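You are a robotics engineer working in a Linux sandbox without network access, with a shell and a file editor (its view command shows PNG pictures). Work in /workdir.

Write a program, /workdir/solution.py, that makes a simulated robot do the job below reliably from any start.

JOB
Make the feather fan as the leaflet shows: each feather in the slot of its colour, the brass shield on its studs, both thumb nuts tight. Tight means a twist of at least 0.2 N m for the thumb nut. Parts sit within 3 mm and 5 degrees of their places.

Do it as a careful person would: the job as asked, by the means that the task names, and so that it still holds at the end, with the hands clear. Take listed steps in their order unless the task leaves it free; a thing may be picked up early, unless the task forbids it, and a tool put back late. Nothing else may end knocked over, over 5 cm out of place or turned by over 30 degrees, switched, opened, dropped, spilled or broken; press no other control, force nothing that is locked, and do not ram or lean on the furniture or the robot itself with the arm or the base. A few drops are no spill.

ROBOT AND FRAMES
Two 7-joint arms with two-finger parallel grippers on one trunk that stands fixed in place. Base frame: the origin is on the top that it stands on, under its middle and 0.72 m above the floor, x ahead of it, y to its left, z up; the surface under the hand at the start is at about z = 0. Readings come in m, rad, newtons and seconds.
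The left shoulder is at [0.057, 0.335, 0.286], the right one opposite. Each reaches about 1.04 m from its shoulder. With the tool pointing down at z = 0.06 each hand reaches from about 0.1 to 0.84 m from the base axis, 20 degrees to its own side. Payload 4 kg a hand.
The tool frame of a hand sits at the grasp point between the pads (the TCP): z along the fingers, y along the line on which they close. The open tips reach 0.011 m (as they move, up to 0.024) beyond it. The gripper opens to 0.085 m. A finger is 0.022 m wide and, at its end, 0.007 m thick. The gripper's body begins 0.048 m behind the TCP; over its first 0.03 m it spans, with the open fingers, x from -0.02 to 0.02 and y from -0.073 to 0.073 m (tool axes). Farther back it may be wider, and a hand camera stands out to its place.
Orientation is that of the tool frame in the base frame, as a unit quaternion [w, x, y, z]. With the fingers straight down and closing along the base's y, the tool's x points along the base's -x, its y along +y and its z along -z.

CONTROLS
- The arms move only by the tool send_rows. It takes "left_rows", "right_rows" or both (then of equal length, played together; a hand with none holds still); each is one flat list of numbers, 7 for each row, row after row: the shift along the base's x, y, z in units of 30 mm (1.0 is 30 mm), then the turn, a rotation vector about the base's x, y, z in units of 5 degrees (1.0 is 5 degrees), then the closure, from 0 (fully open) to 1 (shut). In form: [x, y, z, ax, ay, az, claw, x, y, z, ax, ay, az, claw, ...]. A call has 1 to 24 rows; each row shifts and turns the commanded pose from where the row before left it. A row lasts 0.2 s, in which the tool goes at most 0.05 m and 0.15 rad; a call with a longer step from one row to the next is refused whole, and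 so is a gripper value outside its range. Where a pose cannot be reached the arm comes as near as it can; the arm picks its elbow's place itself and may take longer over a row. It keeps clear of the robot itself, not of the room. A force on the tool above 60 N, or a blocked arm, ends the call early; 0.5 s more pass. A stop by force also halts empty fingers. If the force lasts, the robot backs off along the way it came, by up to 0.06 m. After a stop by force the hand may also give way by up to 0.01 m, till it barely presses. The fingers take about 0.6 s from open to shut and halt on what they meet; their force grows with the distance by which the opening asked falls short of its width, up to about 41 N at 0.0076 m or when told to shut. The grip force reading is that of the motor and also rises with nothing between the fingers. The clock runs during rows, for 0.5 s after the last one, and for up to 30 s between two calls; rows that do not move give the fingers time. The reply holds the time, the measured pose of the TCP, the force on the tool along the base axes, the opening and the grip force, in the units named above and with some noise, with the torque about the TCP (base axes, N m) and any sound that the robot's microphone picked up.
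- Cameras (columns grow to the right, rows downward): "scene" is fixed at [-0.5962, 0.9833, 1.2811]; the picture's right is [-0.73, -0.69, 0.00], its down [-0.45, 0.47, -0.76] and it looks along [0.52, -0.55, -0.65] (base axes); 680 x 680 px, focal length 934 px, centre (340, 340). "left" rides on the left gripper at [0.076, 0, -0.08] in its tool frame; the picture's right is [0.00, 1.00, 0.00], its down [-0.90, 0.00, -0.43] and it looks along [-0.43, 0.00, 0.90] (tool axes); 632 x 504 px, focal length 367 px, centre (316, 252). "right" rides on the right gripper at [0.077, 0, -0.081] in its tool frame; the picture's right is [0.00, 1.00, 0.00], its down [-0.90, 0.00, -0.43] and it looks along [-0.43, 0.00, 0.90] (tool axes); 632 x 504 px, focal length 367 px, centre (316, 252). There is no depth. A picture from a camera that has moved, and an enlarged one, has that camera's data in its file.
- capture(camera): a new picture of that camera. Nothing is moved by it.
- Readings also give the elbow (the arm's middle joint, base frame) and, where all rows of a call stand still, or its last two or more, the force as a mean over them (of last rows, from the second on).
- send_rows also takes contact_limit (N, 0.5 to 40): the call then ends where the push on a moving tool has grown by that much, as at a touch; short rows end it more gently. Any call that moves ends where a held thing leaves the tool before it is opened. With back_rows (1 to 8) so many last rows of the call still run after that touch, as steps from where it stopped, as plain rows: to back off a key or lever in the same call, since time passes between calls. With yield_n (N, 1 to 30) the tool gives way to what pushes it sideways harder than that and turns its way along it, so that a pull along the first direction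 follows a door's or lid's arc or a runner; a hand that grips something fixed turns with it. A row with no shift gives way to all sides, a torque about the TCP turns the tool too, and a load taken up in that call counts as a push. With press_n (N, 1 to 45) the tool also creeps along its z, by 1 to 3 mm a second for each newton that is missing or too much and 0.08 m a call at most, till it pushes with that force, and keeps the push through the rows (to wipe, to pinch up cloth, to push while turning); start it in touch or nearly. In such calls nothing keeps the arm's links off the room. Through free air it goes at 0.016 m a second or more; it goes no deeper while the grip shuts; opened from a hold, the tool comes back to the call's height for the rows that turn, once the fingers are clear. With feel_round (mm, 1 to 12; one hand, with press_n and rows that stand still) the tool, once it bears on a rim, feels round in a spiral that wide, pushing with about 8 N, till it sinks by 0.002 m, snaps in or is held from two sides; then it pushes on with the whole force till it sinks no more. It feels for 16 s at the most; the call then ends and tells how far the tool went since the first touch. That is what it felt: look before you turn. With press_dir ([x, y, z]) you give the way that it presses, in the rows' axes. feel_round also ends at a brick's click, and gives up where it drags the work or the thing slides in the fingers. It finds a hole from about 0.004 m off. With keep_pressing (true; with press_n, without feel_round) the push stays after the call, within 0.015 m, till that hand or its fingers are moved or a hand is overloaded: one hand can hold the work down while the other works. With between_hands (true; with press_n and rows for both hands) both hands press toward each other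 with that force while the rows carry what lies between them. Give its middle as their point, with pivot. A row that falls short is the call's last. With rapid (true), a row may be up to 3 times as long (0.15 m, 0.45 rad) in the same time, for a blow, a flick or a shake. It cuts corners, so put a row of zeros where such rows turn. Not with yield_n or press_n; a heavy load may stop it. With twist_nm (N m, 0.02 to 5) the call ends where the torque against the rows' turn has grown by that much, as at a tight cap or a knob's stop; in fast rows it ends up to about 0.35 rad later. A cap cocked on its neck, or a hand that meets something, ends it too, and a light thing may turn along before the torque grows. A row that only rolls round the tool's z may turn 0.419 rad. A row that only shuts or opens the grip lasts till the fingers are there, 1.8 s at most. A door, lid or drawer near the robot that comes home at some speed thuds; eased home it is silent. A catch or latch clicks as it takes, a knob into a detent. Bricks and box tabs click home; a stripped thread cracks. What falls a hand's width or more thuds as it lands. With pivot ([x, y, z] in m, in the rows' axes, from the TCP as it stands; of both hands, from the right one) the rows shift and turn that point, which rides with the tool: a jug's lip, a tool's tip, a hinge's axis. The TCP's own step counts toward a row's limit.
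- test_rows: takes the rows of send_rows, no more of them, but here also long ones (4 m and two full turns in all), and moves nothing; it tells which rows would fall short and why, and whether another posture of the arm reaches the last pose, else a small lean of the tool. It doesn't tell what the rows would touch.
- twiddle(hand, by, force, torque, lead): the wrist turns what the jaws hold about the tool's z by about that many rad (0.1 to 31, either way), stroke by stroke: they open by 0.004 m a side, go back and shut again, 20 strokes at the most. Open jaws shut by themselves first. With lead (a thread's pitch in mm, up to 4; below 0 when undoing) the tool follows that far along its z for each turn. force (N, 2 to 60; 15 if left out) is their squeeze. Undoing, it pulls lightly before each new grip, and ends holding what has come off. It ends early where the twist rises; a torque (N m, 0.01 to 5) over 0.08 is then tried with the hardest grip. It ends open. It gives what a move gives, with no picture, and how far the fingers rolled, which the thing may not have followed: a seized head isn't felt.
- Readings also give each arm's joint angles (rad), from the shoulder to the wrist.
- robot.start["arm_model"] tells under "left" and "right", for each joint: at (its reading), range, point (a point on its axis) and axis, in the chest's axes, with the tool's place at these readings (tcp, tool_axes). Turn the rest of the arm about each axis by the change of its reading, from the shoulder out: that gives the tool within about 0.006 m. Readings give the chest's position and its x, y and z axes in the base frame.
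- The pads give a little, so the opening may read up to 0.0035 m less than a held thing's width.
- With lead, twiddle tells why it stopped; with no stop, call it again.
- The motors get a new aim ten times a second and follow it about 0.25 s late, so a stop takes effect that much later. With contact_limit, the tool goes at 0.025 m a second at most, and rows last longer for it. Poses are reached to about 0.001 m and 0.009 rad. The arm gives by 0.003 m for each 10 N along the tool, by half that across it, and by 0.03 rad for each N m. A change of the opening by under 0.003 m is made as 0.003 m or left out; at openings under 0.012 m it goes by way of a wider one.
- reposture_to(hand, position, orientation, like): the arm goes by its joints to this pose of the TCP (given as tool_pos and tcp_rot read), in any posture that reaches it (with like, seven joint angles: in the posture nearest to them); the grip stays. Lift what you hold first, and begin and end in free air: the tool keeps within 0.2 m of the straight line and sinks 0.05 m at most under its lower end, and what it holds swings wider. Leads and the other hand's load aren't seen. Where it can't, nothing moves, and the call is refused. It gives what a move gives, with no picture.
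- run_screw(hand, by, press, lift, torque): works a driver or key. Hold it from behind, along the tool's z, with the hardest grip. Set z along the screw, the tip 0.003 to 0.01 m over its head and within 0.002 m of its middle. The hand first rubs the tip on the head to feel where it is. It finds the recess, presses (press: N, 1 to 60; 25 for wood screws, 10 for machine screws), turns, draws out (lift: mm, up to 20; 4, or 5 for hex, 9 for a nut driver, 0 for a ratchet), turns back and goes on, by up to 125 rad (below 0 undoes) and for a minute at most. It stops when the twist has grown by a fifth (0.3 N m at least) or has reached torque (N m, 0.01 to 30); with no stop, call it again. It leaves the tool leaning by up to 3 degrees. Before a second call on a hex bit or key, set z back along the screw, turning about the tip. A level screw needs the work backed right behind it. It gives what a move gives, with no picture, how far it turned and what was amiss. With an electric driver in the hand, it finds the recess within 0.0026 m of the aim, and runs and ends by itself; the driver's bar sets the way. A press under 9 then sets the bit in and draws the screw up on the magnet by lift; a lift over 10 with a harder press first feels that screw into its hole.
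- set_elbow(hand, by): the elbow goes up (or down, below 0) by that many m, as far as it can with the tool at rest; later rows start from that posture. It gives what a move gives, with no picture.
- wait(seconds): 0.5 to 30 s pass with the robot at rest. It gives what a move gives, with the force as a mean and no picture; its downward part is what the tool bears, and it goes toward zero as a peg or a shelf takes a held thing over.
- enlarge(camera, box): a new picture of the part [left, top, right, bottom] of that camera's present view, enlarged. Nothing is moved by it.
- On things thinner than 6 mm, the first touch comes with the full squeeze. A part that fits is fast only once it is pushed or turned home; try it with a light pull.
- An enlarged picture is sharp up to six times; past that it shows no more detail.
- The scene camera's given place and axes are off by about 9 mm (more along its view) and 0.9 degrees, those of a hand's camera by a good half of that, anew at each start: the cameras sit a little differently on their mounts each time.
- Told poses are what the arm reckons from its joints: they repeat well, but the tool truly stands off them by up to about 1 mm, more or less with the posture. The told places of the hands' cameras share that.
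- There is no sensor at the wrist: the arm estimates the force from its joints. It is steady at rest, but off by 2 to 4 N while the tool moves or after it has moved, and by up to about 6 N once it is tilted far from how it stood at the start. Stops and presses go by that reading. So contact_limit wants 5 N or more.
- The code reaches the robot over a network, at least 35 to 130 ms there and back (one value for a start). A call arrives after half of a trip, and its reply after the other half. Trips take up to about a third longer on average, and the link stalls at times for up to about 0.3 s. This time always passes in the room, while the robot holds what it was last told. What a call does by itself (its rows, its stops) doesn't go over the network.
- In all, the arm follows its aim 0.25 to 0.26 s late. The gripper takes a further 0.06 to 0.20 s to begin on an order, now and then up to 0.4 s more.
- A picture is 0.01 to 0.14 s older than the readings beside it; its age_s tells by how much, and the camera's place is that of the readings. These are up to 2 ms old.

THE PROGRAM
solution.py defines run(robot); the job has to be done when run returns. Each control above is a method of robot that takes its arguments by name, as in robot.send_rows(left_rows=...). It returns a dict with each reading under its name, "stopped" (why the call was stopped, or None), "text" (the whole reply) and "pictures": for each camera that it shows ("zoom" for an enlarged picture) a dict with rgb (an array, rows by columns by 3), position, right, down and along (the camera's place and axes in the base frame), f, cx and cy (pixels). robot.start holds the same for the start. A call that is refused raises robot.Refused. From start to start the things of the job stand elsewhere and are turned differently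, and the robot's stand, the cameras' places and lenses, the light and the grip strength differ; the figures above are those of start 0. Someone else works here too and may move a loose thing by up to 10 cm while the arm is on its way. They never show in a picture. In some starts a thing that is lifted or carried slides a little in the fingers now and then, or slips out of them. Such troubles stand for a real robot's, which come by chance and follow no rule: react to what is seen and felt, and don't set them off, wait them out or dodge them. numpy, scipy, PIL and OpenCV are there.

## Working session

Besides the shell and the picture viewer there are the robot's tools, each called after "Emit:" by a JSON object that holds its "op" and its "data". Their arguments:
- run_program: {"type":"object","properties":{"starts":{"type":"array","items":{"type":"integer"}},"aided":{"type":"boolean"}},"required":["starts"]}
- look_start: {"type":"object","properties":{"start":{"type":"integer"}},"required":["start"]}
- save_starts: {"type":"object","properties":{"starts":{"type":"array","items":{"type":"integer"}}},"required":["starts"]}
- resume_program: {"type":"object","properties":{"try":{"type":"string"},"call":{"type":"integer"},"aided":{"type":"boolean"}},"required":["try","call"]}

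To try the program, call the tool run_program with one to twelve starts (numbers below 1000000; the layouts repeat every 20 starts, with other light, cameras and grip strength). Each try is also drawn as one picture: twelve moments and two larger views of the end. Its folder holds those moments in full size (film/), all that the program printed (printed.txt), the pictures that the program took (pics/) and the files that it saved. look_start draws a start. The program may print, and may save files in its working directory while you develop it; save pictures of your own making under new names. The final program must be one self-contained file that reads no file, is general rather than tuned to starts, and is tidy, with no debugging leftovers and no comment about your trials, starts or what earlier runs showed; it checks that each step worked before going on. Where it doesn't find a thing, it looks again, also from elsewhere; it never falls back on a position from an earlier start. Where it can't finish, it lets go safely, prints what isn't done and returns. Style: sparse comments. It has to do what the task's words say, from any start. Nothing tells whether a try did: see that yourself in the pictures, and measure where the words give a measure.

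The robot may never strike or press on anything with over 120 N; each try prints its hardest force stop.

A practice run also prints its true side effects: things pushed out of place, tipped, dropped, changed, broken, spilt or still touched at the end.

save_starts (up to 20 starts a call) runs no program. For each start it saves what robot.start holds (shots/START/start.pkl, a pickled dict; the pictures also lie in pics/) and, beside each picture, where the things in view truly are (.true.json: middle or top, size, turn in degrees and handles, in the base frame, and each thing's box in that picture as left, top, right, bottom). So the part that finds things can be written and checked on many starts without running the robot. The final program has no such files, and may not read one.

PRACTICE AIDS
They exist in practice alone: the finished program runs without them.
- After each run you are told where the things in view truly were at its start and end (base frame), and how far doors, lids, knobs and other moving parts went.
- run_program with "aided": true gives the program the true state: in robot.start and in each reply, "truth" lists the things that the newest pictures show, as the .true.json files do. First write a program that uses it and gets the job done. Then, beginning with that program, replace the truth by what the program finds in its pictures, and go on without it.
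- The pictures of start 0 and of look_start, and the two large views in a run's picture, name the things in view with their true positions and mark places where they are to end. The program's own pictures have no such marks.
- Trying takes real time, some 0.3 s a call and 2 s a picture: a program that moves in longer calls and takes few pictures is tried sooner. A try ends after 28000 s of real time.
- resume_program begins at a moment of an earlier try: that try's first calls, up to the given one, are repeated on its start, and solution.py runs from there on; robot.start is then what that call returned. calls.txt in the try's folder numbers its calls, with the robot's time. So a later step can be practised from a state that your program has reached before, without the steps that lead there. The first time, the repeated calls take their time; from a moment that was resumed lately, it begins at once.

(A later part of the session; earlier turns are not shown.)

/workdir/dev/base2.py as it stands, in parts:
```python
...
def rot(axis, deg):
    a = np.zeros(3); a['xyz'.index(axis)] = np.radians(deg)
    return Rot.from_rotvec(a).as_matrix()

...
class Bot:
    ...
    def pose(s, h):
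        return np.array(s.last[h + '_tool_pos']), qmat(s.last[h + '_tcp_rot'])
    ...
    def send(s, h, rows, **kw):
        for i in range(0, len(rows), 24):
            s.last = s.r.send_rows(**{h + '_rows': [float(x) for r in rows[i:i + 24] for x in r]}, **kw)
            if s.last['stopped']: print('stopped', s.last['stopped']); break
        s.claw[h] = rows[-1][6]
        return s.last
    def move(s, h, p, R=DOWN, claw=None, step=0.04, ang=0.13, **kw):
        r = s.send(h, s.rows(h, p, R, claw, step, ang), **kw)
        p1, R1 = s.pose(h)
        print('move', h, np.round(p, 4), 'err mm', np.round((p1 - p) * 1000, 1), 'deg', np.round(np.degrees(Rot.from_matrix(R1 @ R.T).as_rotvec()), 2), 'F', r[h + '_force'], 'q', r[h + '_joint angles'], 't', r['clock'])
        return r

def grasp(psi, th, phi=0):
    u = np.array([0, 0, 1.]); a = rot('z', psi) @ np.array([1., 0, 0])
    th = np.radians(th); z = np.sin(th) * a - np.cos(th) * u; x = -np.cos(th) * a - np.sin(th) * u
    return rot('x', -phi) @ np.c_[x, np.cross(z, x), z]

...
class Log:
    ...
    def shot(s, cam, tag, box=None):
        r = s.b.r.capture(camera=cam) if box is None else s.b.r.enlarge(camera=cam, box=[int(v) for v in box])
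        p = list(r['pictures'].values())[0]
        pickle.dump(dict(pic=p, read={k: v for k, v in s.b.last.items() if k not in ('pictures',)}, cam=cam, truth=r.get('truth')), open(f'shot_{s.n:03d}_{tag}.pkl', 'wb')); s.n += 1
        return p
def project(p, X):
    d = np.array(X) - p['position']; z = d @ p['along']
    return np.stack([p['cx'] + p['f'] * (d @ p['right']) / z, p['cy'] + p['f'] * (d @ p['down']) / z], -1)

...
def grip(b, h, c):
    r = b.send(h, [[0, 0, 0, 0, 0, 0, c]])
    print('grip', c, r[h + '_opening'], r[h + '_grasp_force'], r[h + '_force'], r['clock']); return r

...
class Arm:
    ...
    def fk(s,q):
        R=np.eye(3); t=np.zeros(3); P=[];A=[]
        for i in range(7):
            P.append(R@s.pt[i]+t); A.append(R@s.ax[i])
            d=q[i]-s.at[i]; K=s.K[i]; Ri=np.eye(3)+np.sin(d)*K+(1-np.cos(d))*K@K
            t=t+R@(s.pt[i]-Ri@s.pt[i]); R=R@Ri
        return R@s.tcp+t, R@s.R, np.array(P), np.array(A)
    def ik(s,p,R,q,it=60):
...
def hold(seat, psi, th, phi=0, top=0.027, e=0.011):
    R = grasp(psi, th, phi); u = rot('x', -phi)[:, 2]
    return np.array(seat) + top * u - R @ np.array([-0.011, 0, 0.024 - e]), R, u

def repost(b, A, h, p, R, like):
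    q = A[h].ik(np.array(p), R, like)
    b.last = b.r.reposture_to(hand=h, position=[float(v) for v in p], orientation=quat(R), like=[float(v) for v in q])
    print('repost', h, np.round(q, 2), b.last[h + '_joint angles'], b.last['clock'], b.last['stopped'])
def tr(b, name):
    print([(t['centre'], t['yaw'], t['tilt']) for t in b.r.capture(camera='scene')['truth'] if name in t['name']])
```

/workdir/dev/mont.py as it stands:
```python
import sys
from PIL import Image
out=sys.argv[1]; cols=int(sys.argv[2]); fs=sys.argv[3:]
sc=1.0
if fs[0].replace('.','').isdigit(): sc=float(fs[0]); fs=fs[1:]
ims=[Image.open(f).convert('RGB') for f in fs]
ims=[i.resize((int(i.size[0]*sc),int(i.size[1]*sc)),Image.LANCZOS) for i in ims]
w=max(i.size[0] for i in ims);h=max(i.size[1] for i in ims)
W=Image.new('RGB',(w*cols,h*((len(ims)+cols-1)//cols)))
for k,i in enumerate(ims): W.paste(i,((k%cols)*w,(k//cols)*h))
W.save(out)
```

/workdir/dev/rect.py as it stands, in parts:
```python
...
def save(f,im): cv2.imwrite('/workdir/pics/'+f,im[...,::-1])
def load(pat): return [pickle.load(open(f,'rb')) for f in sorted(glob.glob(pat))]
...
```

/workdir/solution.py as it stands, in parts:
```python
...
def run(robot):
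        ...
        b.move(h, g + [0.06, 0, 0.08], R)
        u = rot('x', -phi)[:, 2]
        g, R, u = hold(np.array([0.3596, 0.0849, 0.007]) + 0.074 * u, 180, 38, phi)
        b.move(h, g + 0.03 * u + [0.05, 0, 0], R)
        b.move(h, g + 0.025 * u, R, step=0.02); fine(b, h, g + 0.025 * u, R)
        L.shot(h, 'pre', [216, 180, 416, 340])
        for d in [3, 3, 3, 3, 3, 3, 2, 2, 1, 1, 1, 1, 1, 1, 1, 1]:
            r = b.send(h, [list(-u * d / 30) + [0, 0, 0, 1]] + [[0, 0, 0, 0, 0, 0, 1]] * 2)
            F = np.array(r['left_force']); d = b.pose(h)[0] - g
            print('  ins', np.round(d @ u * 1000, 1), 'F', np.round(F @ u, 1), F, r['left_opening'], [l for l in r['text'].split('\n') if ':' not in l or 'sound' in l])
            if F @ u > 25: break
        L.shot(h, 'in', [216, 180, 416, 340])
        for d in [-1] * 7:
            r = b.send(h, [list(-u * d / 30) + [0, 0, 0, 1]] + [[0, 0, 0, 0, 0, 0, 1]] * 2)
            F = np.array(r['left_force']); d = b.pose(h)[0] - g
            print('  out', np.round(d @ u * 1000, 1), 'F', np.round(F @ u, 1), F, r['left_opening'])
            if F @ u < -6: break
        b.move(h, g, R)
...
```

Emit:
{"op": "run_program", "data": {"starts": [2], "aided": true}}

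```text
start 2: the program ran to its end; ended at 167 s after 138 calls; force stops 0; side effects: none; picture: runs/008_start2/film.png
truly, at the start (base frame, m): marble fan foot middle [0.31, 0.085, 0.045], turned -90.0 degrees; red feather middle [0.3, 0.389, 0.098], turned -90.0 degrees; green feather middle [0.38, 0.419, 0.098], turned -90.0 degrees; brown feather middle [0.3, 0.265, 0.098], turned -90.0 degrees; brown feather middle [0.38, 0.295, 0.098], turned -90.0 degrees; green feather middle [0.38, 0.357, 0.098], turned -90.0 degrees; red feather middle [0.3, 0.327, 0.098], turned -90.0 degrees; yellow feather middle [0.38, -0.265, 0.076], turned -90.0 degrees; blue feather middle [0.3, -0.235, 0.076], turned -90.0 degrees; white feather middle [0.38, -0.327, 0.076], turned -90.0 degrees; blue feather middle [0.3, -0.359, 0.076], turned -90.0 degrees; yellow feather middle [0.3, -0.297, 0.076], turned -90.0 degrees; brass shield middle [0.215, -0.29, 0.044], turned -90.0 degrees; thumb nut middle [0.215, 0.27, 0.016], turned -90.0 degrees; thumb nut middle [0.215, 0.34, 0.016], turned -90.0 degrees; feather fan leaflet middle [0.606, -0.282, 0.133], turned -90.0 degrees
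truly, at the end (base frame, m): marble fan foot middle [0.311, 0.085, 0.045], turned -90.0 degrees; red feather middle [0.3, 0.389, 0.098], turned -90.0 degrees; green feather middle [0.356, 0.109, 0.144], turned -90.0 degrees; brown feather middle [0.3, 0.265, 0.098], turned -90.0 degrees; brown feather middle [0.271, -0.007, 0.034], turned -77.0 degrees; green feather middle [0.356, 0.146, 0.132], turned -90.0 degrees; red feather middle [0.3, 0.327, 0.098], turned -90.0 degrees; yellow feather middle [0.38, -0.265, 0.076], turned -90.0 degrees; blue feather middle [0.3, -0.235, 0.076], turned -90.0 degrees; white feather middle [0.38, -0.327, 0.076], turned -90.0 degrees; blue feather middle [0.3, -0.359, 0.076], turned -90.0 degrees; yellow feather middle [0.3, -0.297, 0.076], turned -90.0 degrees; brass shield middle [0.215, -0.29, 0.044], turned -90.0 degrees; thumb nut middle [0.215, 0.27, 0.016], turned -90.0 degrees; thumb nut middle [0.215, 0.34, 0.016], turned -90.0 degrees; feather board middle [0.33, 0.0, 0.016], turned -90.0 degrees
3] t 125.2
move left [0.4263 0.1036 0.1402] err mm [-0.8 -0.   0.4] deg [ 0.12 -0.1  -0.32] F [-2.3, 1.1, 1.0] q [0.255, 0.892, -0.154, 1.258, -0.218, 1.583, -0.272] t 127.6
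move left [0.3763 0.1029 0.1352] err mm [ 0.3  0.2 -0. ] deg [ 0.06 -0.06  0.19] F [-0.8, 1.9, 1.8] q [0.265, 0.81, -0.168, 1.468, -0.237, 1.45, -0.272] t 128.8
  fine [ 0.7  0.4 -0.3] [0.06 0.05 0.18] 129.9
  fine [-0.1 -0.5 -0.4] [-0.2  -0.24 -0.19] 130.9
  fine [-0.7  0.2  0.4] [ 0.31  0.24 -0.16] 131.9
  fine [0.7 0.4 0.4] [-0.19 -0.13 -0.2 ] 132.9
  ins 22.1 F 2.2 [-1.4  2.4  1.9] 0.0123 []
  ins 18.3 F 2.3 [-1.7  2.9  1.9] 0.0123 []
  ins 15.7 F 1.7 [-4.4  1.9  1.4] 0.0123 []
  ins 12.5 F 3.0 [-4.8  2.7  2.6] 0.0123 []
  ins 9.7 F 1.8 [-2.9  2.6  1.5] 0.0123 []
  ins 6.5 F 2.3 [-4.7  2.4  2. ] 0.0123 []
  ins 4.5 F 3.0 [-5.2  1.5  2.8] 0.0123 []
  ins 2.3 F 2.6 [-5.3  2.1  2.3] 0.0123 []
  ins 1.2 F 1.8 [-3.3  1.2  1.6] 0.0123 []
  ins 0.1 F 2.0 [-3.   0.7  1.9] 0.0123 []
  ins -1.0 F 2.0 [-2.6  0.3  2. ] 0.0123 []
  ins -1.0 F 4.6 [-2.9  0.8  4.5] 0.0123 []
  ins -1.0 F 7.1 [-3.   1.2  7. ] 0.0123 []
  ins -1.1 F 9.8 [-4.3  2.7  9.5] 0.0123 []
  ins -1.1 F 10.0 [-4.2  2.6  9.7] 0.0123 []
  ins -1.1 F 14.3 [-4.8  3.3 14. ] 0.0123 []
  out -1.1 F 11.7 [-3.5  1.8 11.6] 0.0123
  out -1.1 F 9.6 [-3.3  1.4  9.5] 0.0123
  out -1.1 F 7.3 [-3.1  1.   7.2] 0.0123
  out -1.1 F 5.0 [-3.   0.8  4.9] 0.0123
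  out -1.0 F 2.3 [-2.8  0.6  2.2] 0.0123
  out -0.3 F 0.7 [-4.5 -0.9  0.8] 0.0123
  out 1.2 F 0.5 [-4.9 -1.   0.6] 0.0123
move left [0.3763 0.0994 0.1105] err mm [-0.1  0.1  0.3] deg [ 0.13  0.01 -0.32] F [-5.8, 1.2, 1.7] q [0.276, 0.852, -0.166, 1.473, -0.234, 1.407, -0.262] t 162.1
grip 0.82 0.0147 0.0 [-3.4, 1.1, 0.8] 163.3
grip 0.78 0.0189 0.0 [-3.5, 1.0, 0.8] 164.7
move left [0.3947 0.1027 0.1339] err mm [0.6 0.7 0.3] deg [ 0.1  -0.09  0.3 ] F [-3.0, 1.2, 1.0] q [0.26, 0.843, -0.161, 1.395, -0.23, 1.492, -0.272] t 166.0
move left [0.4547 0.1027 0.1639] err mm [-0.8  0.5 -0.2] deg [ 0.09  0.39 -0.09] F [-2.8, 0.8, 2.8] q [0.25, 0.929, -0.148, 1.098, -0.218, 1.716, -0.291] t 167.1
[([0.3, 0.389, 0.098], -90.0, 0), ([0.356, 0.109, 0.144], -90.0, 12), ([0.3, 0.265, 0.098], -90.0, 0), ([0.271, -0.007, 0.034], -77.0, 94), ([0.356, 0.146, 0.132], -90.0, 28), ([0.3, 0.327, 0.098], -90.0, 0), ([0.38, -0.265, 0.076], -90.0, 0), ([0.3, -0.235, 0.076], -90.0, 0), ([0.38, -0.327, 0.076], -90.0, 0), ([0.3, -0.359, 0.076], -90.0, 0), ([0.3, -0.297, 0.076], -90.0, 0), ([0.33, 0.0, 0.016], -90.0, 0)]
```

```bash
cd /workdir; cat $(ls -d runs/* | tail -1)/printed.txt | sed 's/ q \[.*\] t / t /' | cut -c1-260
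```

```text
move right [ 0.35 -0.35  0.35] err mm [ 0.2  0.3 -0.1] deg [ 0.    0.11 -0.23] F [-0.8, -0.8, 0.1] t 4.0
repost left [ 0.05  0.73 -0.01  1.16 -0.03  1.87 -0.06] [0.044, 0.724, -0.028, 1.161, -0.024, 1.864, -0.066] 11.8 None
grip 0.72 0.0241 0.0 [-3.3, 1.7, 1.1] 13.4
move left [0.5013 0.295  0.1959] err mm [-0.   0.2  0.9] deg [ 0.22 -0.19 -0.07] F [-3.2, 2.2, 1.8] t 14.4
move left [0.4151 0.295  0.0856] err mm [ 0.3 -0.5 -0.3] deg [-0.14 -0.19  0.29] F [-4.3, 1.9, 2.3] t 15.9
move left [0.3967 0.295  0.062 ] err mm [ 0.2  0.2 -0.3] deg [-0.04  0.28 -0.11] F [-2.2, 2.9, 3.2] t 17.3
  fine [-0.3 -0.3  0. ] [ 0.32 -0.08 -0.11] 18.3
  fine [0.3 0.3 0. ] [-0.51 -0.08 -0.07] 19.4
  fine [0.3 0.3 0. ] [ 0.37 -0.08  0.36] 20.4
  fine [-0.2 -0.6 -0.3] [-0.04  0.28 -0.11] 21.4
grip 1.0 0.0123 36.6 [-2.5, 2.1, 2.7] 22.6
move left [0.3967 0.295  0.092 ] err mm [ 0.4 -0.1  1.2] deg [-0.04  0.17 -0.11] F [-2.7, 0.1, 0.6] t 24.0
move left [0.4567 0.295  0.142 ] err mm [-0.8 -0.1 -0.8] deg [-0.07  0.03 -0.22] F [-3.3, 2.2, -0.1] t 25.1
move left [0.4263 0.0662 0.1402] err mm [ 1.   0.2 -0.5] deg [-0.16 -0.24  0.2 ] F [-1.4, 2.2, 2.5] t 26.9
move left [0.3763 0.0669 0.1352] err mm [-0.3 -0.5  0.5] deg [0.2  0.02 0.21] F [-2.2, 0.5, 1.4] t 28.1
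  fine [-0.1  0.5  0.5] [ 0.05 -0.06 -0.23] 29.1
  fine [ 0.1  0.2 -0.7] [ 0.05 -0.06 -0.23] 30.1
  fine [-0.2 -0.2  0.3] [-0.01 -0.1   0.28] 31.2
  fine [-0.2 -0.1  0.1] [-0.01 -0.1   0.28] 32.2
  ins 21.9 F 2.9 [-3.2  1.3  3.1] 0.0123 []
  ins 20.6 F 6.2 [-2.2  1.2  6.4] 0.0123 []
  ins 20.6 F 13.0 [-2.2  1.2 13.3] 0.0123 []
  ins 20.5 F 19.2 [-2.6  1.6 19.6] 0.0123 []
  ins 20.4 F 25.4 [-2.8  0.3 25.7] 0.0123 []
  out 20.4 F 23.3 [-2.   0.9 23.7] 0.0123
  out 20.4 F 21.3 [-2.6 -0.1 21.5] 0.0123
  out 20.4 F 19.3 [-2.6 -0.3 19.4] 0.0123
  out 20.5 F 17.1 [-1.6  0.3 17.3] 0.0123
  out 20.5 F 15.2 [-3.1  0.4 15.4] 0.0123
  out 20.5 F 12.8 [-1.4  0.3 13. ] 0.0123
  out 20.5 F 10.8 [-2.8  0.3 10.9] 0.0123
move left [0.3763 0.0704 0.1105] err mm [-2.2 -1.2  6.5] deg [-0.2   0.75  0.16] F [-5.8, 0.7, 24.4] t 47.9
grip 0.82 0.015 0.1 [-1.7, 2.6, 2.2] 49.4
grip 0.78 0.0185 0.0 [-1.8, 2.6, 2.2] 50.7
move left [0.3947 0.0671 0.1339] err mm [  1.5   2.2 -10.1] deg [ 0.46 -0.82  0.19] F [-1.5, 0.9, 1.7] t 52.1
move left [0.4547 0.0671 0.1639] err mm [-0.1  0.5 -0.1] deg [ 0.02 -0.33  0.01] F [-3.0, 2.2, -0.1] t 53.1
[([0.3, 0.389, 0.098], -90.0, 0), ([0.38, 0.419, 0.098], -90.0, 0), ([0.3, 0.265, 0.098], -90.0, 0), ([0.271, -0.007, 0.034], -77.0, 94), ([0.38, 0.357, 0.098], -90.0, 0), ([0.3, 0.327, 0.098], -90.0, 0), ([0.38, -0.265, 0.076], -90.0, 0), ([0.3, -0.235, 0.076
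grip 0.72 0.0245 0.0 [-3.1, 1.6, 0.0] 54.3
move left [0.5013 0.357  0.1959] err mm [ 0.1 -0.8 -0. ] deg [ 0.4  -0.08 -0.26] F [-1.3, 2.6, 2.0] t 57.3
move left [0.4151 0.357  0.0856] err mm [ 0.1 -0.3 -0.1] deg [ 0.07 -0.08 -0.15] F [-2.8, 2.0, 1.7] t 58.8
move left [0.3967 0.357  0.062 ] err mm [-0.8  1.3  0.4] deg [0.11 0.07 0.33] F [-4.2, 2.0, 1.4] t 60.8
  fine [ 0.4  0.2 -0.8] [-0.15  0.07 -0.07] 61.8
  fine [0.6 0.1 0.3] [-0.15  0.07 -0.07] 62.9
  fine [-0.6 -0.8  0. ] [ 0.11 -0.19 -0.04] 63.9
  fine [0.5 0.1 0.1] [-0.15  0.17 -0.07] 64.9
grip 1.0 0.0119 36.5 [-4.2, 0.1, 1.8] 66.1
move left [0.3967 0.357  0.092 ] err mm [-0.4  0.4  0.8] deg [-0.15  0.17 -0.07] F [-3.6, 0.0, 1.3] t 67.5
move left [0.4567 0.357  0.142 ] err mm [ 0.3  0.  -0.9] deg [ 0.11 -0.19 -0.04] F [-2.9, 0.8, 0.2] t 68.6
move left [0.4263 0.1396 0.1298] err mm [ 0.3 -0.4  0.5] deg [0.27 0.1  0.22] F [-2.3, 3.2, 1.8] t 70.4
move left [0.3763 0.1376 0.1253] err mm [-0.3  0.6 -0.7] deg [-0.21 -0.21  0.32] F [-1.3, 1.0, 1.3] t 71.6
  fine [0.  0.4 0.2] [ 0.23  0.25 -0.3 ] 72.6
  fine [ 0.  -0.4 -0.1] [-0.1  -0.11  0.26] 73.7
  fine [-0.5  0.4 -0.1] [-0.17 -0.12 -0.32] 74.7
  fine [ 0.1 -0.2 -0.2] [-0.1  -0.11  0.26] 75.7
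  ins 22.4 F 2.6 [-2.2  1.7  2.1] 0.0119 []
  ins 19.2 F 3.9 [-3.1  1.3  3.7] 0.0119 []
  ins 16.2 F 4.3 [-4.   1.9  3.9] 0.0119 []
  ins 13.4 F 3.8 [-3.6  0.7  3.8] 0.0119 []
  ins 10.6 F 4.3 [-4.2  1.9  3.9] 0.0119 []
  ins 7.4 F 4.6 [-5.2  2.6  3.9] 0.0119 []
  ins 5.1 F 4.3 [-5.1  2.   3.8] 0.0119 []
  ins 3.6 F 4.7 [-5.5  2.9  3.8] 0.0119 []
  ins 2.5 F 4.9 [-5.4  2.5  4.2] 0.0119 []
  ins 1.1 F 4.8 [-5.5  2.7  4. ] 0.0119 []
  ins 1.1 F 4.5 [-5.5  2.6  3.8] 0.0119 []
  ins -0.1 F 4.5 [-5.3  2.4  3.9] 0.0119 []
  ins -1.1 F 4.6 [-5.1  2.6  3.9] 0.0119 []
  ins -1.2 F 7.4 [-5.2  3.7  6.5] 0.0119 []
  ins -1.2 F 9.9 [-5.6  4.2  9. ] 0.0119 []
  ins -1.3 F 12.3 [-5.8  4.6 11.4] 0.0119 []
  out -1.3 F 10.1 [-5.6  4.1  9.2] 0.0119
  out -1.3 F 6.8 [-4.1  2.4  6.4] 0.0119
  out -1.2 F 4.1 [-3.1  1.6  3.8] 0.0119
  out -0.3 F 2.5 [-4.3  1.2  2.2] 0.0119
  out -0.3 F 2.7 [-4.5  1.3  2.4] 0.0119
  out 1.1 F 1.9 [-3.2  1.4  1.5] 0.0119
  out 2.0 F 2.0 [-4.5  0.8  1.8] 0.0119
move left [0.3763 0.1274 0.1024] err mm [ 0.1 -0.4 -0. ] deg [0.5 0.3 0.1] F [-5.4, 1.5, 3.1] t 104.9
grip 0.82 0.0157 0.1 [-3.1, 1.4, 2.2] 105.9
grip 0.78 0.0185 0.0 [-3.3, 1.4, 2.5] 107.2
move left [0.3947 0.137  0.124 ] err mm [0.3 1.  0.1] deg [ 0.09 -0.04  0.06] F [-3.1, 1.7, 2.0] t 108.8
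move left [0.4547 0.137  0.154 ] err mm [-0.1  0.1 -0. ] deg [-0.07  0.01 -0.39] F [-2.3, -0.2, 0.8] t 109.8
[([0.3, 0.389, 0.098], -90.0, 0), ([0.38, 0.419, 0.098], -90.0, 0), ([0.3, 0.265, 0.098], -90.0, 0), ([0.271, -0.007, 0.034], -77.0, 94), ([0.356, 0.146, 0.132], -90.0, 28), ([0.3, 0.327, 0.098], -90.0, 0), ([0.38, -0.265, 0.076], -90.0, 0), ([0.3, -0.235, 0.0
grip 0.72 0.0234 0.2 [-2.2, -0.2, 0.5] 111.0
move left [0.5013 0.419  0.1959] err mm [-0.2 -0.9  0.1] deg [-0.04  0.07 -0.11] F [-2.3, 1.6, 1.9] t 113.9
move left [0.4151 0.419  0.0856] err mm [ 0.7 -0.3 -0. ] deg [-0.07 -0.44  0.51] F [-1.2, 2.2, 2.5] t 115.3
move left [0.3967 0.419  0.062 ] err mm [-0.7  0.3  0.2] deg [-0.07 -0.08 -0.22] F [-1.2, 1.2, 0.7] t 116.8
  fine [0.4 0.7 0.4] [-0.07 -0.08 -0.22] 118.5
  fine [-0.3  0.4 -0.9] [0.33 0.28 0.25] 119.5
  fine [ 0.3 -0.4  0.5] [-0.07 -0.08 -0.22] 120.6
  fine [-0.4  0.5  0.1] [-0.03  0.03  0.25] 121.6
grip 1.0 0.0123 36.8 [-2.0, 1.7, 0.2] 122.8
move left [0.3967 0.419  0.092 ] err mm [-0.6 -0.7 -0.2] deg [-0.11  0.43  0.04] F [-0.3, 1.3, 0.5] t 124.2
move left [0.4567 0.419  0.142 ] err mm [ 0.7  0.2 -0.1] deg [-0.11 -0.08  0.04] F [-3.8, 1.0, 1.3] t 125.2
move left [0.4263 0.1036 0.1402] err mm [-0.8 -0.   0.4] deg [ 0.12 -0.1  -0.32] F [-2.3, 1.1, 1.0] t 127.6
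move left [0.3763 0.1029 0.1352] err mm [ 0.3  0.2 -0. ] deg [ 0.06 -0.06  0.19] F [-0.8, 1.9, 1.8] t 128.8
  fine [ 0.7  0.4 -0.3] [0.06 0.05 0.18] 129.9
  fine [-0.1 -0.5 -0.4] [-0.2  -0.24 -0.19] 130.9
  fine [-0.7  0.2  0.4] [ 0.31  0.24 -0.16] 131.9
  fine [0.7 0.4 0.4] [-0.19 -0.13 -0.2 ] 132.9
  ins 22.1 F 2.2 [-1.4  2.4  1.9] 0.0123 []
  ins 18.3 F 2.3 [-1.7  2.9  1.9] 0.0123 []
  ins 15.7 F 1.7 [-4.4  1.9  1.4] 0.0123 []
  ins 12.5 F 3.0 [-4.8  2.7  2.6] 0.0123 []
  ins 9.7 F 1.8 [-2.9  2.6  1.5] 0.0123 []
  ins 6.5 F 2.3 [-4.7  2.4  2. ] 0.0123 []
  ins 4.5 F 3.0 [-5.2  1.5  2.8] 0.0123 []
  ins 2.3 F 2.6 [-5.3  2.1  2.3] 0.0123 []
  ins 1.2 F 1.8 [-3.3  1.2  1.6] 0.0123 []
  ins 0.1 F 2.0 [-3.   0.7  1.9] 0.0123 []
  ins -1.0 F 2.0 [-2.6  0.3  2. ] 0.0123 []
  ins -1.0 F 4.6 [-2.9  0.8  4.5] 0.0123 []
  ins -1.0 F 7.1 [-3.   1.2  7. ] 0.0123 []
  ins -1.1 F 9.8 [-4.3  2.7  9.5] 0.0123 []
  ins -1.1 F 10.0 [-4.2  2.6  9.7] 0.0123 []
  ins -1.1 F 14.3 [-4.8  3.3 14. ] 0.0123 []
  out -1.1 F 11.7 [-3.5  1.8 11.6] 0.0123
  out -1.1 F 9.6 [-3.3  1.4  9.5] 0.0123
  out -1.1 F 7.3 [-3.1  1.   7.2] 0.0123
  out -1.1 F 5.0 [-3.   0.8  4.9] 0.0123
  out -1.0 F 2.3 [-2.8  0.6  2.2] 0.0123
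  out -0.3 F 0.7 [-4.5 -0.9  0.8] 0.0123
  out 1.2 F 0.5 [-4.9 -1.   0.6] 0.0123
move left [0.3763 0.0994 0.1105] err mm [-0.1  0.1  0.3] deg [ 0.13  0.01 -0.32] F [-5.8, 1.2, 1.7] t 162.1
grip 0.82 0.0147 0.0 [-3.4, 1.1, 0.8] 163.3
grip 0.78 0.0189 0.0 [-3.5, 1.0, 0.8] 164.7
move left [0.3947 0.1027 0.1339] err mm [0.6 0.7 0.3] deg [ 0.1  -0.09  0.3 ] F [-3.0, 1.2, 1.0] t 166.0
move left [0.4547 0.1027 0.1639] err mm [-0.8  0.5 -0.2] deg [ 0.09  0.39 -0.09] F [-2.8, 0.8, 2.8] t 167.1
[([0.3, 0.389, 0.098], -90.0, 0), ([0.356, 0.109, 0.144], -90.0, 12), ([0.3, 0.265, 0.098], -90.0, 0), ([0.271, -0.007, 0.034], -77.0, 94), ([0.356, 0.146, 0.132], -90.0, 28), ([0.3, 0.327, 0.098], -90.0, 0), ([0.38, -0.265, 0.076], -90.0, 0), ([0.3, -0.235, 0
```

```bash
cd /workdir/runs/008_start2/pics; ls *.png | tr '\n' ' '; python3 /workdir/dev/mont.py /workdir/pics/m.png 3 0.9 $(ls *zoom.png)
```

```text
000_left.png 000_right.png 000_scene.png 024_zoom.png 031_zoom.png 044_zoom.png 048_scene.png 070_zoom.png 090_zoom.png 103_zoom.png 106_scene.png 127_zoom.png 146_zoom.png 159_zoom.png 162_scene.png 
```

View /workdir/pics/m.png

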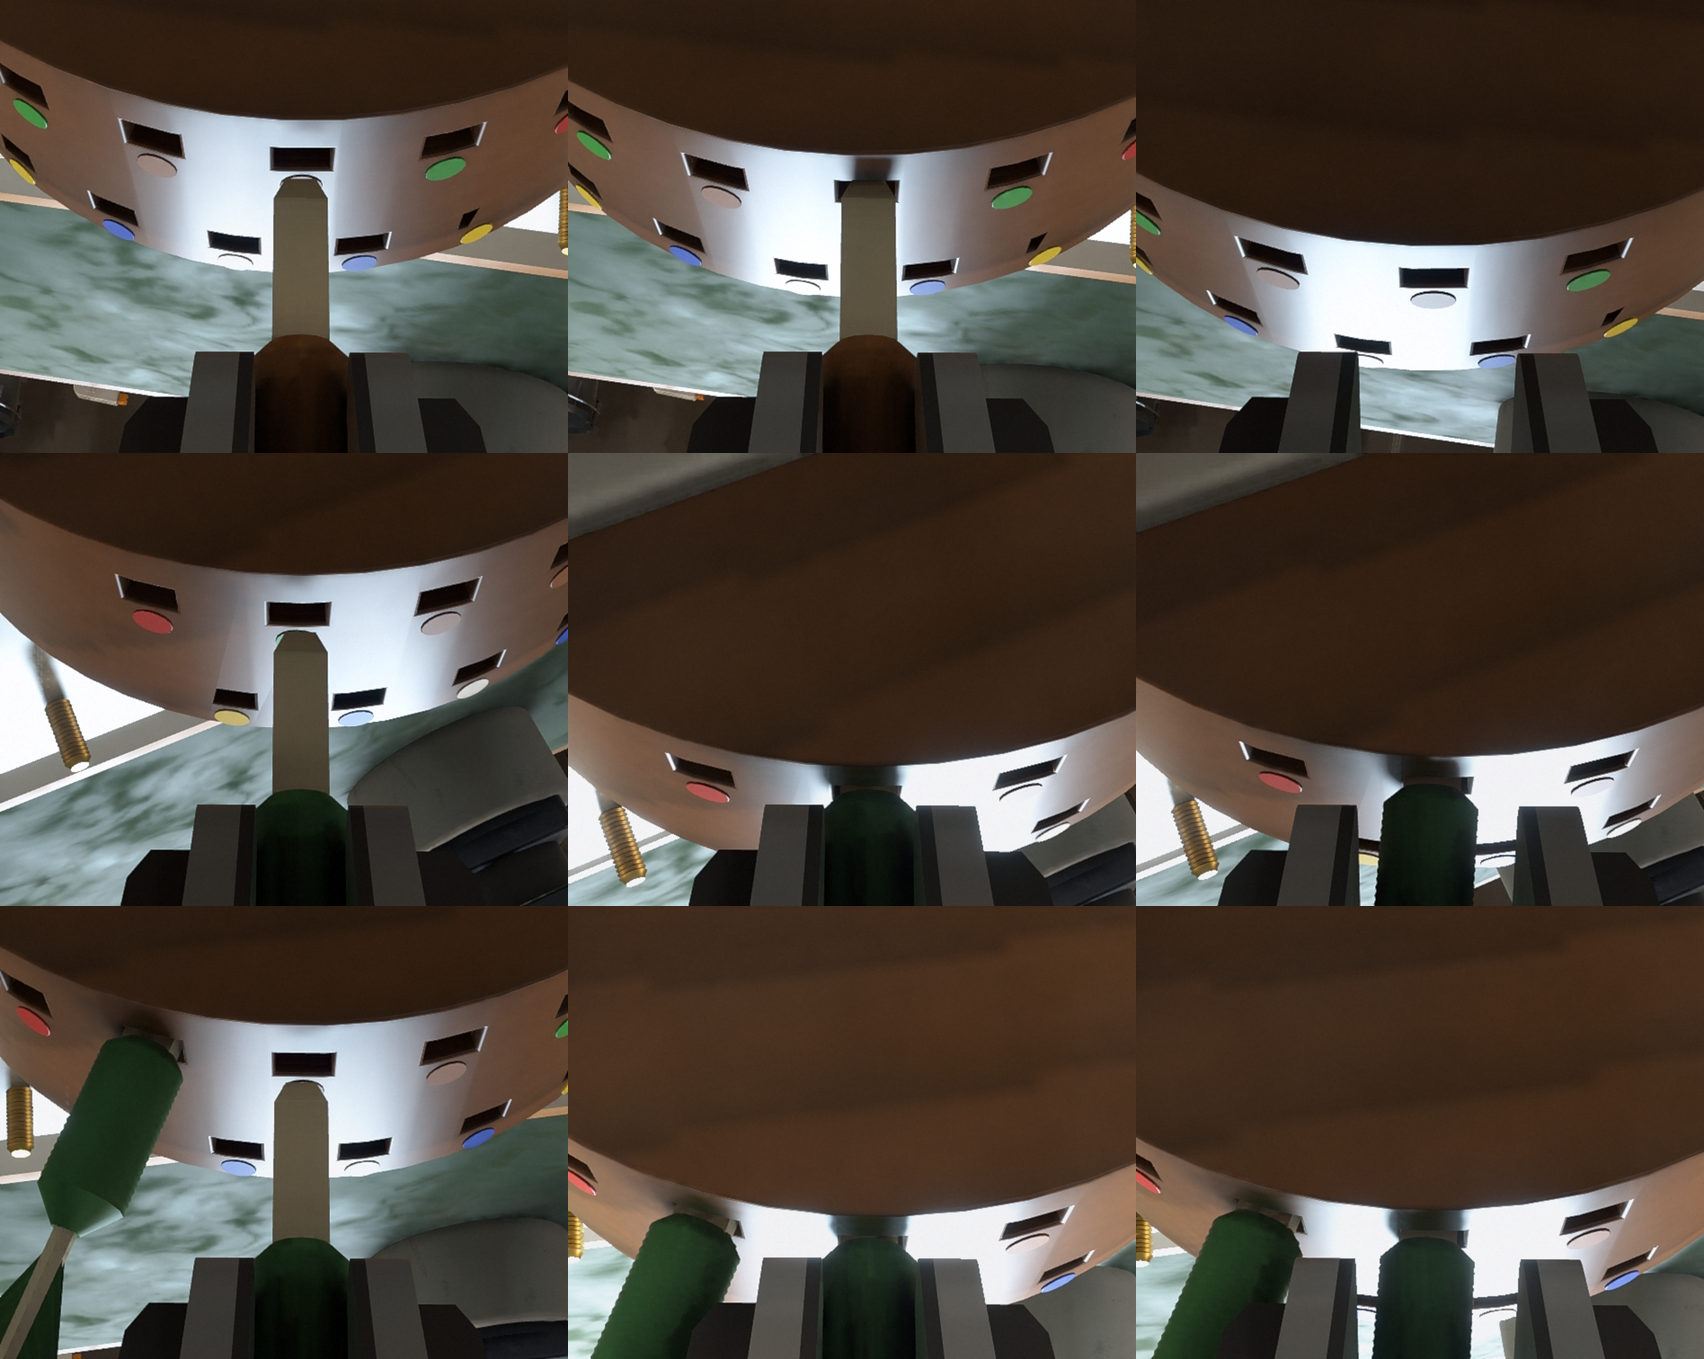

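```bash
cd /workdir; cat >> dev/base2.py <<'EOF'

def best_q(A, h, p, R, n=30):
    rng = np.random.default_rng(0); a = A[h]; out = []
    for i in range(n):
        q = a.ik(np.array(p), R, rng.uniform(a.lim[:, 0], a.lim[:, 1]) * [0.5, 0.3, 0.3, 0.5, 0.5, 0.5, 0.9] + [0, 0.3, 0, 1, 0, 0.5, 0])
        if q is None: continue
        m = np.minimum(q - a.lim[:, 0], a.lim[:, 1] - q).min()
        out.append((a.fk(q)[2][3][2] + min(m, 0.4) - 0.03 * abs(q[[0, 2, 4]]).sum(), q))
    return max(out, key=lambda x: x[0])[1]
EOF
cat dev/base2.py > solution.py; cat >> solution.py <<'EOF'

def run(robot):
    b = Bot(robot); L = Log(b); A = {h: Arm(robot.start, h) for h in ('left', 'right')}
    h = 'left'
    b.move('right', [0.38, -0.2, 0.35])
    R = grasp(90, 50); p = [0.36, -0.10, 0.30]
    repost(b, A, 'right', p, R, best_q(A, 'right', p, R))
    b.move('right', [0.36, -0.08, 0.17], grasp(90, 55)); print(b.last['right_elbow'])
    repost(b, A, h, [0.46, 0.295, 0.25], grasp(180, 35), [0, 0.8, 0, 1.2, 0, 1.7, 0])
    def side(tag, X):
        pic = L.shot('right', tag + '0') if not hasattr(L, 'p0') else L.p0
        L.p0 = pic; u, v = project(pic, X)
        L.shot('right', tag, [u - 140, v - 112, u + 140, v + 112])
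    for y, phi, top, force in [(0.295, -8, 0.025, 45), (0.357, -24, 0.027, 8)]:
        grip(b, h, 0.72)
        g, R, u = hold([0.38, y, 0.0315], 180, 38, top=top)
        b.move(h, g - 0.17 * R[:, 2], R)
        b.move(h, g - 0.03 * R[:, 2], R)
        b.move(h, g, R, step=0.01)
        L.shot(h, 'at', [216, 180, 416, 340]); side('at', [0.38, y, 0.1])
        grip(b, h, 1.0)
        L.shot(h, 'grip', [216, 180, 416, 340]); side('grip', [0.38, y, 0.1])
        b.move(h, g + [0, 0, 0.03], R, step=0.008)
        L.shot(h, 'lift', [216, 180, 416, 340]); side('lift', [0.38, y, 0.1])
        b.move(h, g + [0.06, 0, 0.08], R)
        u = rot('x', -phi)[:, 2]
        g, R, u = hold(np.array([0.359, 0.0849, 0.007]) + 0.074 * u, 180, 38, phi, top=top)
        b.move(h, g + 0.03 * u + [0.05, 0, 0], R)
        b.move(h, g + 0.025 * u, R, step=0.02)
        L.shot(h, 'pre', [216, 180, 416, 340]); side('pre', g + 0.03 * u)
        r = b.move(h, g - 0.004 * u, R, step=0.005, contact_limit=6)
        print(r['text'])
        if (b.pose(h)[0] - g) @ u > 0.005: return
        for d in [2] * 12:
            r = b.send(h, [list(-u * d / 30) + [0, 0, 0, 1]] + [[0, 0, 0, 0, 0, 0, 1]] * 2)
            F = np.array(r['left_force']); d = b.pose(h)[0] - g
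            print('  ins', np.round(d @ u * 1000, 1), 'F', np.round(F @ u, 1), F, r['left_opening'], [l for l in r['text'].split('\n') if ':' not in l or 'sound' in l])
            if F @ u > force: break
        for d in [-2] * 14:
            r = b.send(h, [list(-u * d / 30) + [0, 0, 0, 1]] + [[0, 0, 0, 0, 0, 0, 1]] * 2)
            F = np.array(r['left_force']); d = b.pose(h)[0] - g
            print('  out', np.round(d @ u * 1000, 1), 'F', np.round(F @ u, 1), F, r['left_opening'])
            if F @ u < -5 or d @ u > 0.002: break
        b.move(h, g - 0.0005 * u, R); side('in', g + 0.03 * u)
        grip(b, h, 0.8); side('open', g + 0.03 * u)
        b.move(h, g - 0.03 * R[:, 2], R, step=0.01)
        b.move(h, g - 0.03 * R[:, 2] + [0.06, 0, 0.03], R)
        side('left', g + 0.03 * u); tr(b, 'brown'); tr(b, 'green')
        robot.wait(seconds=30); side('waited', g + 0.03 * u); tr(b, 'brown'); tr(b, 'green')
EOF
```

```text
(no output)
```

Emit:
{"op": "run_program", "data": {"starts": [2], "aided": true}}

```text
start 2: the program ran to its end; ended at 164 s after 96 calls; force stops 0; side effects: none; picture: runs/009_start2/film.png
truly, at the start (base frame, m): marble fan foot middle [0.31, 0.085, 0.045], turned -90.0 degrees; red feather middle [0.3, 0.389, 0.098], turned -90.0 degrees; green feather middle [0.38, 0.419, 0.098], turned -90.0 degrees; brown feather middle [0.3, 0.265, 0.098], turned -90.0 degrees; brown feather middle [0.38, 0.295, 0.098], turned -90.0 degrees; green feather middle [0.38, 0.357, 0.098], turned -90.0 degrees; red feather middle [0.3, 0.327, 0.098], turned -90.0 degrees; yellow feather middle [0.38, -0.265, 0.076], turned -90.0 degrees; blue feather middle [0.3, -0.235, 0.076], turned -90.0 degrees; white feather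 middle [0.38, -0.327, 0.076], turned -90.0 degrees; blue feather middle [0.3, -0.359, 0.076], turned -90.0 degrees; yellow feather middle [0.3, -0.297, 0.076], turned -90.0 degrees; brass shield middle [0.215, -0.29, 0.044], turned -90.0 degrees; thumb nut middle [0.215, 0.27, 0.016], turned -90.0 degrees; thumb nut middle [0.215, 0.34, 0.016], turned -90.0 degrees; feather fan leaflet middle [0.606, -0.282, 0.133], turned -90.0 degrees
truly, at the end (base frame, m): marble fan foot middle [0.31, 0.085, 0.045], turned -90.0 degrees; red feather middle [0.3, 0.389, 0.098], turned -90.0 degrees; green feather middle [0.38, 0.419, 0.098], turned -90.0 degrees; brown feather middle [0.3, 0.265, 0.098], turned -90.0 degrees; brown feather middle [0.355, 0.061, 0.144], turned -90.0 degrees; green feather middle [0.359, 0.024, 0.132], turned -90.0 degrees; red feather middle [0.3, 0.327, 0.098], turned -90.0 degrees; yellow feather middle [0.38, -0.265, 0.076], turned -90.0 degrees; blue feather middle [0.3, -0.235, 0.076], turned -90.0 degrees; white feather middle [0.38, -0.327, 0.076], turned -90.0 degrees; blue feather middle [0.3, -0.359, 0.076], turned -90.0 degrees; yellow feather middle [0.3, -0.297, 0.076], turned -90.0 degrees; brass shield middle [0.215, -0.29, 0.044], turned -90.0 degrees; thumb nut middle [0.215, 0.27, 0.016], turned -90.0 degrees; thumb nut middle [0.215, 0.34, 0.016], turned -90.0 degrees; feather board middle [0.33, 0.0, 0.016], turned -90.0 degrees
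ve left [0.3757 0.0322 0.1253] err mm [-0.8 -0.1 -0.3] deg [ 0.09 -0.33  0.06] F [-2.0, 0.8, 0.6] q [0.667, 1.045, 0.003, 1.014, -0.133, 1.834, -0.796] t 116.8
stopped stopped in row 6 (left hand): the force on the tool changed by as much as was asked; the commanded pose now lies on the row's line, as far along as the tool got
move left [0.3757 0.044  0.0988] err mm [ 0.3 -1.4  3.5] deg [ 0.03 -0.22  0.23] F [-2.5, 1.4, 3.1] q [0.653, 1.063, 0.007, 1.056, -0.126, 1.777, -0.775] t 119.2
clock: 119.2
left_tool_pos: [0.376, 0.0426, 0.1023]
left_tcp_rot: [-0.196, 0.925, 0.07, -0.317]
left_force: [-2.5, 1.4, 3.1]
left_ft_torque: [-0.49, -0.47, 0.1]
left_opening: 0.0123
left_grasp_force: 37.2
left_joint angles: [0.653, 1.063, 0.007, 1.056, -0.126, 1.777, -0.775]
left_elbow: [0.356, 0.1108, 0.49]
right_tool_pos: [0.3593, -0.0802, 0.1702]
right_tcp_rot: [0.327, -0.627, 0.628, 0.325]
right_force: [-2.7, -2.8, -2.2]
right_ft_torque: [0.26, -0.49, 0.13]
right_opening: 0.0851
right_grasp_force: 0.1
right_joint angles: [-0.058, 0.527, -0.056, 2.335, -1.363, 0.96, -0.342]
right_elbow: [0.2699, -0.3481, 0.65]
left joints allow a turn about the tool's z of: [4.538, -2.793]
chest position: [0.0, 0.0001, 0.2857]
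chest axes: [[1.0, 0.0, 0.0], [0.0, 1.0, 0.0], [0.0, 0.0, 1.0]]
stopped in row 6 (left hand): the force on the tool changed by as much as was asked; the commanded pose now lies on the row's line, as far along as the tool got
  ins -0.3 F 6.3 [-3.9  1.   7.3] 0.0123 []
  ins -0.3 F 8.4 [-3.1 -0.1  9.1] 0.0123 []
  out -0.3 F 6.3 [-4.2  1.1  7.4] 0.0123
  out -0.3 F 2.2 [-2.7  2.2  3.4] 0.0123
  out 1.2 F 1.0 [-1.5  2.9  2.4] 0.0123
  out 3.2 F 1.2 [-1.7  2.5  2.4] 0.0123
move left [0.3757 0.0426 0.102 ] err mm [-0.2 -0.2  0.3] deg [-0.02 -0.26 -0.26] F [-2.0, 1.6, 4.1] q [0.656, 1.065, 0.007, 1.054, -0.12, 1.777, -0.77] t 128.2
grip 0.8 0.0168 0.1 [-2.4, 2.3, 3.5] 129.4
move left [0.3941 0.0328 0.124 ] err mm [-0.2  0.1 -0.3] deg [ 0.31 -0.09 -0.34] F [-2.7, 3.8, 1.3] q [0.653, 1.091, 0.01, 0.918, -0.122, 1.892, -0.78] t 130.9
move left [0.4541 0.0328 0.154 ] err mm [-17.8   0.   -8.8] deg [-0.45 -0.26  0.26] F [-3.7, 2.2, 1.8] q [0.588, 1.166, -0.063, 0.674, -0.063, 2.054, -0.791] t 132.2
[([0.3, 0.265, 0.098], -90.0, 0), ([0.355, 0.061, 0.144], -90.0, 12)]
[([0.38, 0.419, 0.098], -90.0, 0), ([0.359, 0.024, 0.132], -90.0, 27)]
[([0.3, 0.265, 0.098], -90.0, 0), ([0.355, 0.061, 0.144], -90.0, 12)]
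[([0.38, 0.419, 0.098], -90.0, 0), ([0.359, 0.024, 0.132], -90.0, 27)]
```

```bash
cd /workdir; cat $(ls -d runs/* | tail -1)/printed.txt | sed 's/ q \[.*\] t / t /' | grep -v '^right_\|^chest\|^left_[tejog]' | cut -c1-200 | head -75
```

```text
move right [ 0.38 -0.2   0.35] err mm [-0.4  0.2  0.2] deg [ 0.11 -0.23 -0.23] F [-1.2, -1.3, -0.1] t 1.0
repost right [-0.03  0.14 -0.    2.13 -0.99  1.16 -0.98] [-0.03, 0.147, -0.003, 2.129, -0.986, 1.161, -0.984] 12.3 None
move right [ 0.36 -0.08  0.17] err mm [-0.8 -0.4 -0.2] deg [-0.02 -0.18 -0.18] F [-2.8, -2.9, -1.9] t 13.9
[0.271, -0.3479, 0.649]
repost left [ 0.05  0.73 -0.01  1.16 -0.03  1.87 -0.06] [0.047, 0.728, -0.023, 1.155, -0.026, 1.868, -0.07] 21.6 None
grip 0.72 0.0241 0.1 [-2.4, 1.2, 1.7] 23.0
move left [0.5013 0.295  0.1939] err mm [ 0.2 -0.2 -0.1] deg [-0.22  0.07  0.07] F [-1.7, -0.8, 2.8] t 24.1
move left [0.4151 0.295  0.0836] err mm [-0.7  0.2  0.8] deg [ 0.21 -0.08 -0.44] F [-0.1, 1.8, 1.8] t 25.5
move left [0.3967 0.295  0.06  ] err mm [-0.1 -0.8 -0.7] deg [ 0.15 -0.08  0.07] F [-0.4, 1.7, 2.0] t 26.9
grip 1.0 0.0119 35.9 [-0.2, 2.0, 2.0] 28.5
move left [0.3967 0.295  0.09  ] err mm [0.6 0.5 0. ] deg [ 0.15 -0.19  0.07] F [-1.7, 2.1, 1.3] t 30.2
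move left [0.4567 0.295  0.14  ] err mm [-0.3 -0.1 -0.1] deg [ 0.15 -0.19  0.07] F [-2.8, 0.6, 3.0] t 31.5
move left [0.4257 0.0665 0.1382] err mm [0.9 0.1 0.8] deg [-0.1   0.27 -0.28] F [-2.0, 3.0, 2.7] t 34.1
move left [0.3757 0.0672 0.1332] err mm [-0.7 -0.1 -1.3] deg [-0.27  0.12  0.26] F [-1.6, 1.5, 2.1] t 36.0
move left [0.3757 0.0712 0.1045] err mm [-0.5 -0.4  2.8] deg [-0.02  0.01  0.29] F [-4.1, 0.2, 6.9] t 38.1
clock: 38.1
left_force: [-4.1, 0.2, 6.9]
left_ft_torque: [-0.05, -0.22, 0.16]
left joints allow a turn about the tool's z of: [4.538, -3.142]
  ins -1.3 F 12.2 [-4.6  0.6 12.4] 0.0119 []
  ins -1.3 F 14.2 [-3.9 -0.1 14.3] 0.0119 []
  ins -1.3 F 18.3 [-4.2  0.1 18.5] 0.0119 []
  ins -1.3 F 22.7 [-4.4  0.4 23. ] 0.0119 []
  ins -1.3 F 26.7 [-3.9  0.  27. ] 0.0119 []
  ins -2.3 F 30.2 [-4.5  0.2 30.5] 0.0119 []
  ins -2.4 F 33.1 [-5.   0.7 33.5] 0.0119 []
  ins -2.4 F 37.2 [-4.3 -0.3 37.5] 0.0119 []
  ins -2.4 F 41.3 [-4.8  0.3 41.7] 0.0119 []
  ins -2.4 F 45.8 [-6.4 -0.2 46.2] 0.0119 []
  out -2.4 F 43.7 [-5.1  0.6 44.2] 0.0119
  out -2.4 F 39.4 [-4.6  0.  39.8] 0.0119
  out -2.4 F 35.3 [-5.3  0.9 35.8] 0.0119
  out -2.4 F 31.1 [-5.   0.3 31.4] 0.0119
  out -2.3 F 26.8 [-4.5 -0.2 27. ] 0.0119
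  out -2.3 F 20.2 [-3.8 -1.  20.3] 0.0119
  out -2.3 F 18.1 [-2.6 -0.3 18.2] 0.0119
  out -2.3 F 14.0 [-3.3  0.5 14.2] 0.0119
  out -2.3 F 9.8 [-2.9  0.   9.9] 0.0119
  out -2.3 F 5.5 [-2.5 -0.5  5.5] 0.0119
  out -2.2 F 1.8 [-3.   0.2  1.8] 0.0119
  out 0.3 F 1.0 [-2.9  0.2  1. ] 0.0119
  out 2.6 F 0.7 [-3.4  0.1  0.7] 0.0119
move left [0.3757 0.0707 0.108 ] err mm [-0.2  0.4 -0.4] deg [ 0.05 -0.31 -0.25] F [-3.1, -1.3, 1.9] t 67.0
grip 0.8 0.0175 0.0 [-3.1, -0.6, 2.5] 68.2
move left [0.3941 0.0673 0.1319] err mm [-0.3 -0.1  0.2] deg [ 0.41 -0.21 -0.24] F [-1.8, 0.7, 1.1] t 69.7
move left [0.4541 0.0673 0.1619] err mm [ 0.4  0.6 -0.3] deg [-0.13  0.12  0.33] F [-2.9, 0.8, 2.9] t 70.7
[([0.3, 0.265, 0.098], -90.0, 0), ([0.358, 0.061, 0.144], -90.0, 11)]
[([0.38, 0.419, 0.098], -90.0, 0), ([0.38, 0.357, 0.098], -90.0, 0)]
[([0.3, 0.265, 0.098], -90.0, 0), ([0.358, 0.061, 0.144], -90.0, 11)]
[([0.38, 0.419, 0.098], -90.0, 0), ([0.38, 0.357, 0.098], -90.0, 0)]
grip 0.72 0.0234 0.1 [-2.9, 1.0, 3.1] 103.2
move left [0.5013 0.357  0.1959] err mm [-0.1  1.4  0.4] deg [-0.07 -0.19  0.15] F [-2.3, 2.5, 1.3] t 105.4
move left [0.4151 0.357  0.0856] err mm [-0.  -1.9 -0.8] deg [0.04 0.07 0.11] F [-1.6, 0.3, 2.2] t 106.8
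move left [0.3967 0.357  0.062 ] err mm [-0.3  0.5 -0.1] deg [ 0.07  0.07 -0.51] F [-0.2, 1.0, 1.7] t 108.0
grip 1.0 0.0123 37.1 [-0.1, 0.6, 1.8] 109.5
move left [0.3967 0.357  0.092 ] err mm [0.5 0.3 0.2] deg [0.04 0.07 0.11] F [-2.7, -0.3, -0.2] t 111.1
move left [0.4567 0.357  0.142 ] err mm [-1.  -0.4 -0.5] deg [0.04 0.07 0.11] F [-0.6, 0.9, -1.0] t 112.4
move left [0.4257 0.0302 0.1298] err mm [1.  0.4 0.9] deg [-0.39  0.2  -0.16] F [-1.6, 2.2, 2.0] t 115.6
move left [0.3757 0.0322 0.1253] err mm [-0.8 -0.1 -0.3] deg [ 0.09 -0.33  0.06] F [-2.0, 0.8, 0.6] t 116.8
stopped stopped in row 6 (left hand): the force on the tool changed by as much as was asked; the commanded pose now lies on the row's line, as far along as the tool got
move left [0.3757 0.044  0.0988] err mm [ 0.3 -1.4  3.5] deg [ 0.03 -0.22  0.23] F [-2.5, 1.4, 3.1] t 119.2
clock: 119.2
left_force: [-2.5, 1.4, 3.1]
left_ft_torque: [-0.49, -0.47, 0.1]
left joints allow a turn about the tool's z of: [4.538, -2.793]
stopped in row 6 (left hand): the force on the tool changed by as much as was asked; the commanded pose now lies on the row's line, as far along as the tool got
  ins -0.3 F 6.3 [-3.9  1.   7.3] 0.0123 []
  ins -0.3 F 8.4 [-3.1 -0.1  9.1] 0.0123 []
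  out -0.3 F 6.3 [-4.2  1.1  7.4] 0.0123
  out -0.3 F 2.2 [-2.7  2.2  3.4] 0.0123
  out 1.2 F 1.0 [-1.5  2.9  2.4] 0.0123
  out 3.2 F 1.2 [-1.7  2.5  2.4] 0.0123
move left [0.3757 0.0426 0.102 ] err mm [-0.2 -0.2  0.3] deg [-0.02 -0.26 -0.26] F [-2.0, 1.6, 4.1] t 128.2
grip 0.8 0.0168 0.1 [-2.4, 2.3, 3.5] 129.4
move left [0.3941 0.0328 0.124 ] err mm [-0.2  0.1 -0.3] deg [ 0.31 -0.09 -0.34] F [-2.7, 3.8, 1.3] t 130.9
```

```bash
cd /workdir/dev; python3 - <<'EOF'
from rect import *
import os
fs=[f for f in sorted(glob.glob('../runs/009_start2/shot_*.pkl'))]
ims=[]
for f in fs:
    s=pickle.load(open(f,'rb'))
    if s['cam']=='right' and not f.endswith('0.pkl') and any(t in f for t in ('pre','in.','open','left')):
        im=s['pic']['rgb'][::-1,::-1].copy(); cv2.putText(im,os.path.basename(f),(5,20),0,0.7,(255,255,0),2); ims.append(cv2.resize(im,None,fx=0.75,fy=0.75))
print(len(ims))
save('m.png',np.vstack([np.hstack(ims[:4]),np.hstack(ims[4:8])]))
EOF
```

```text
8
```

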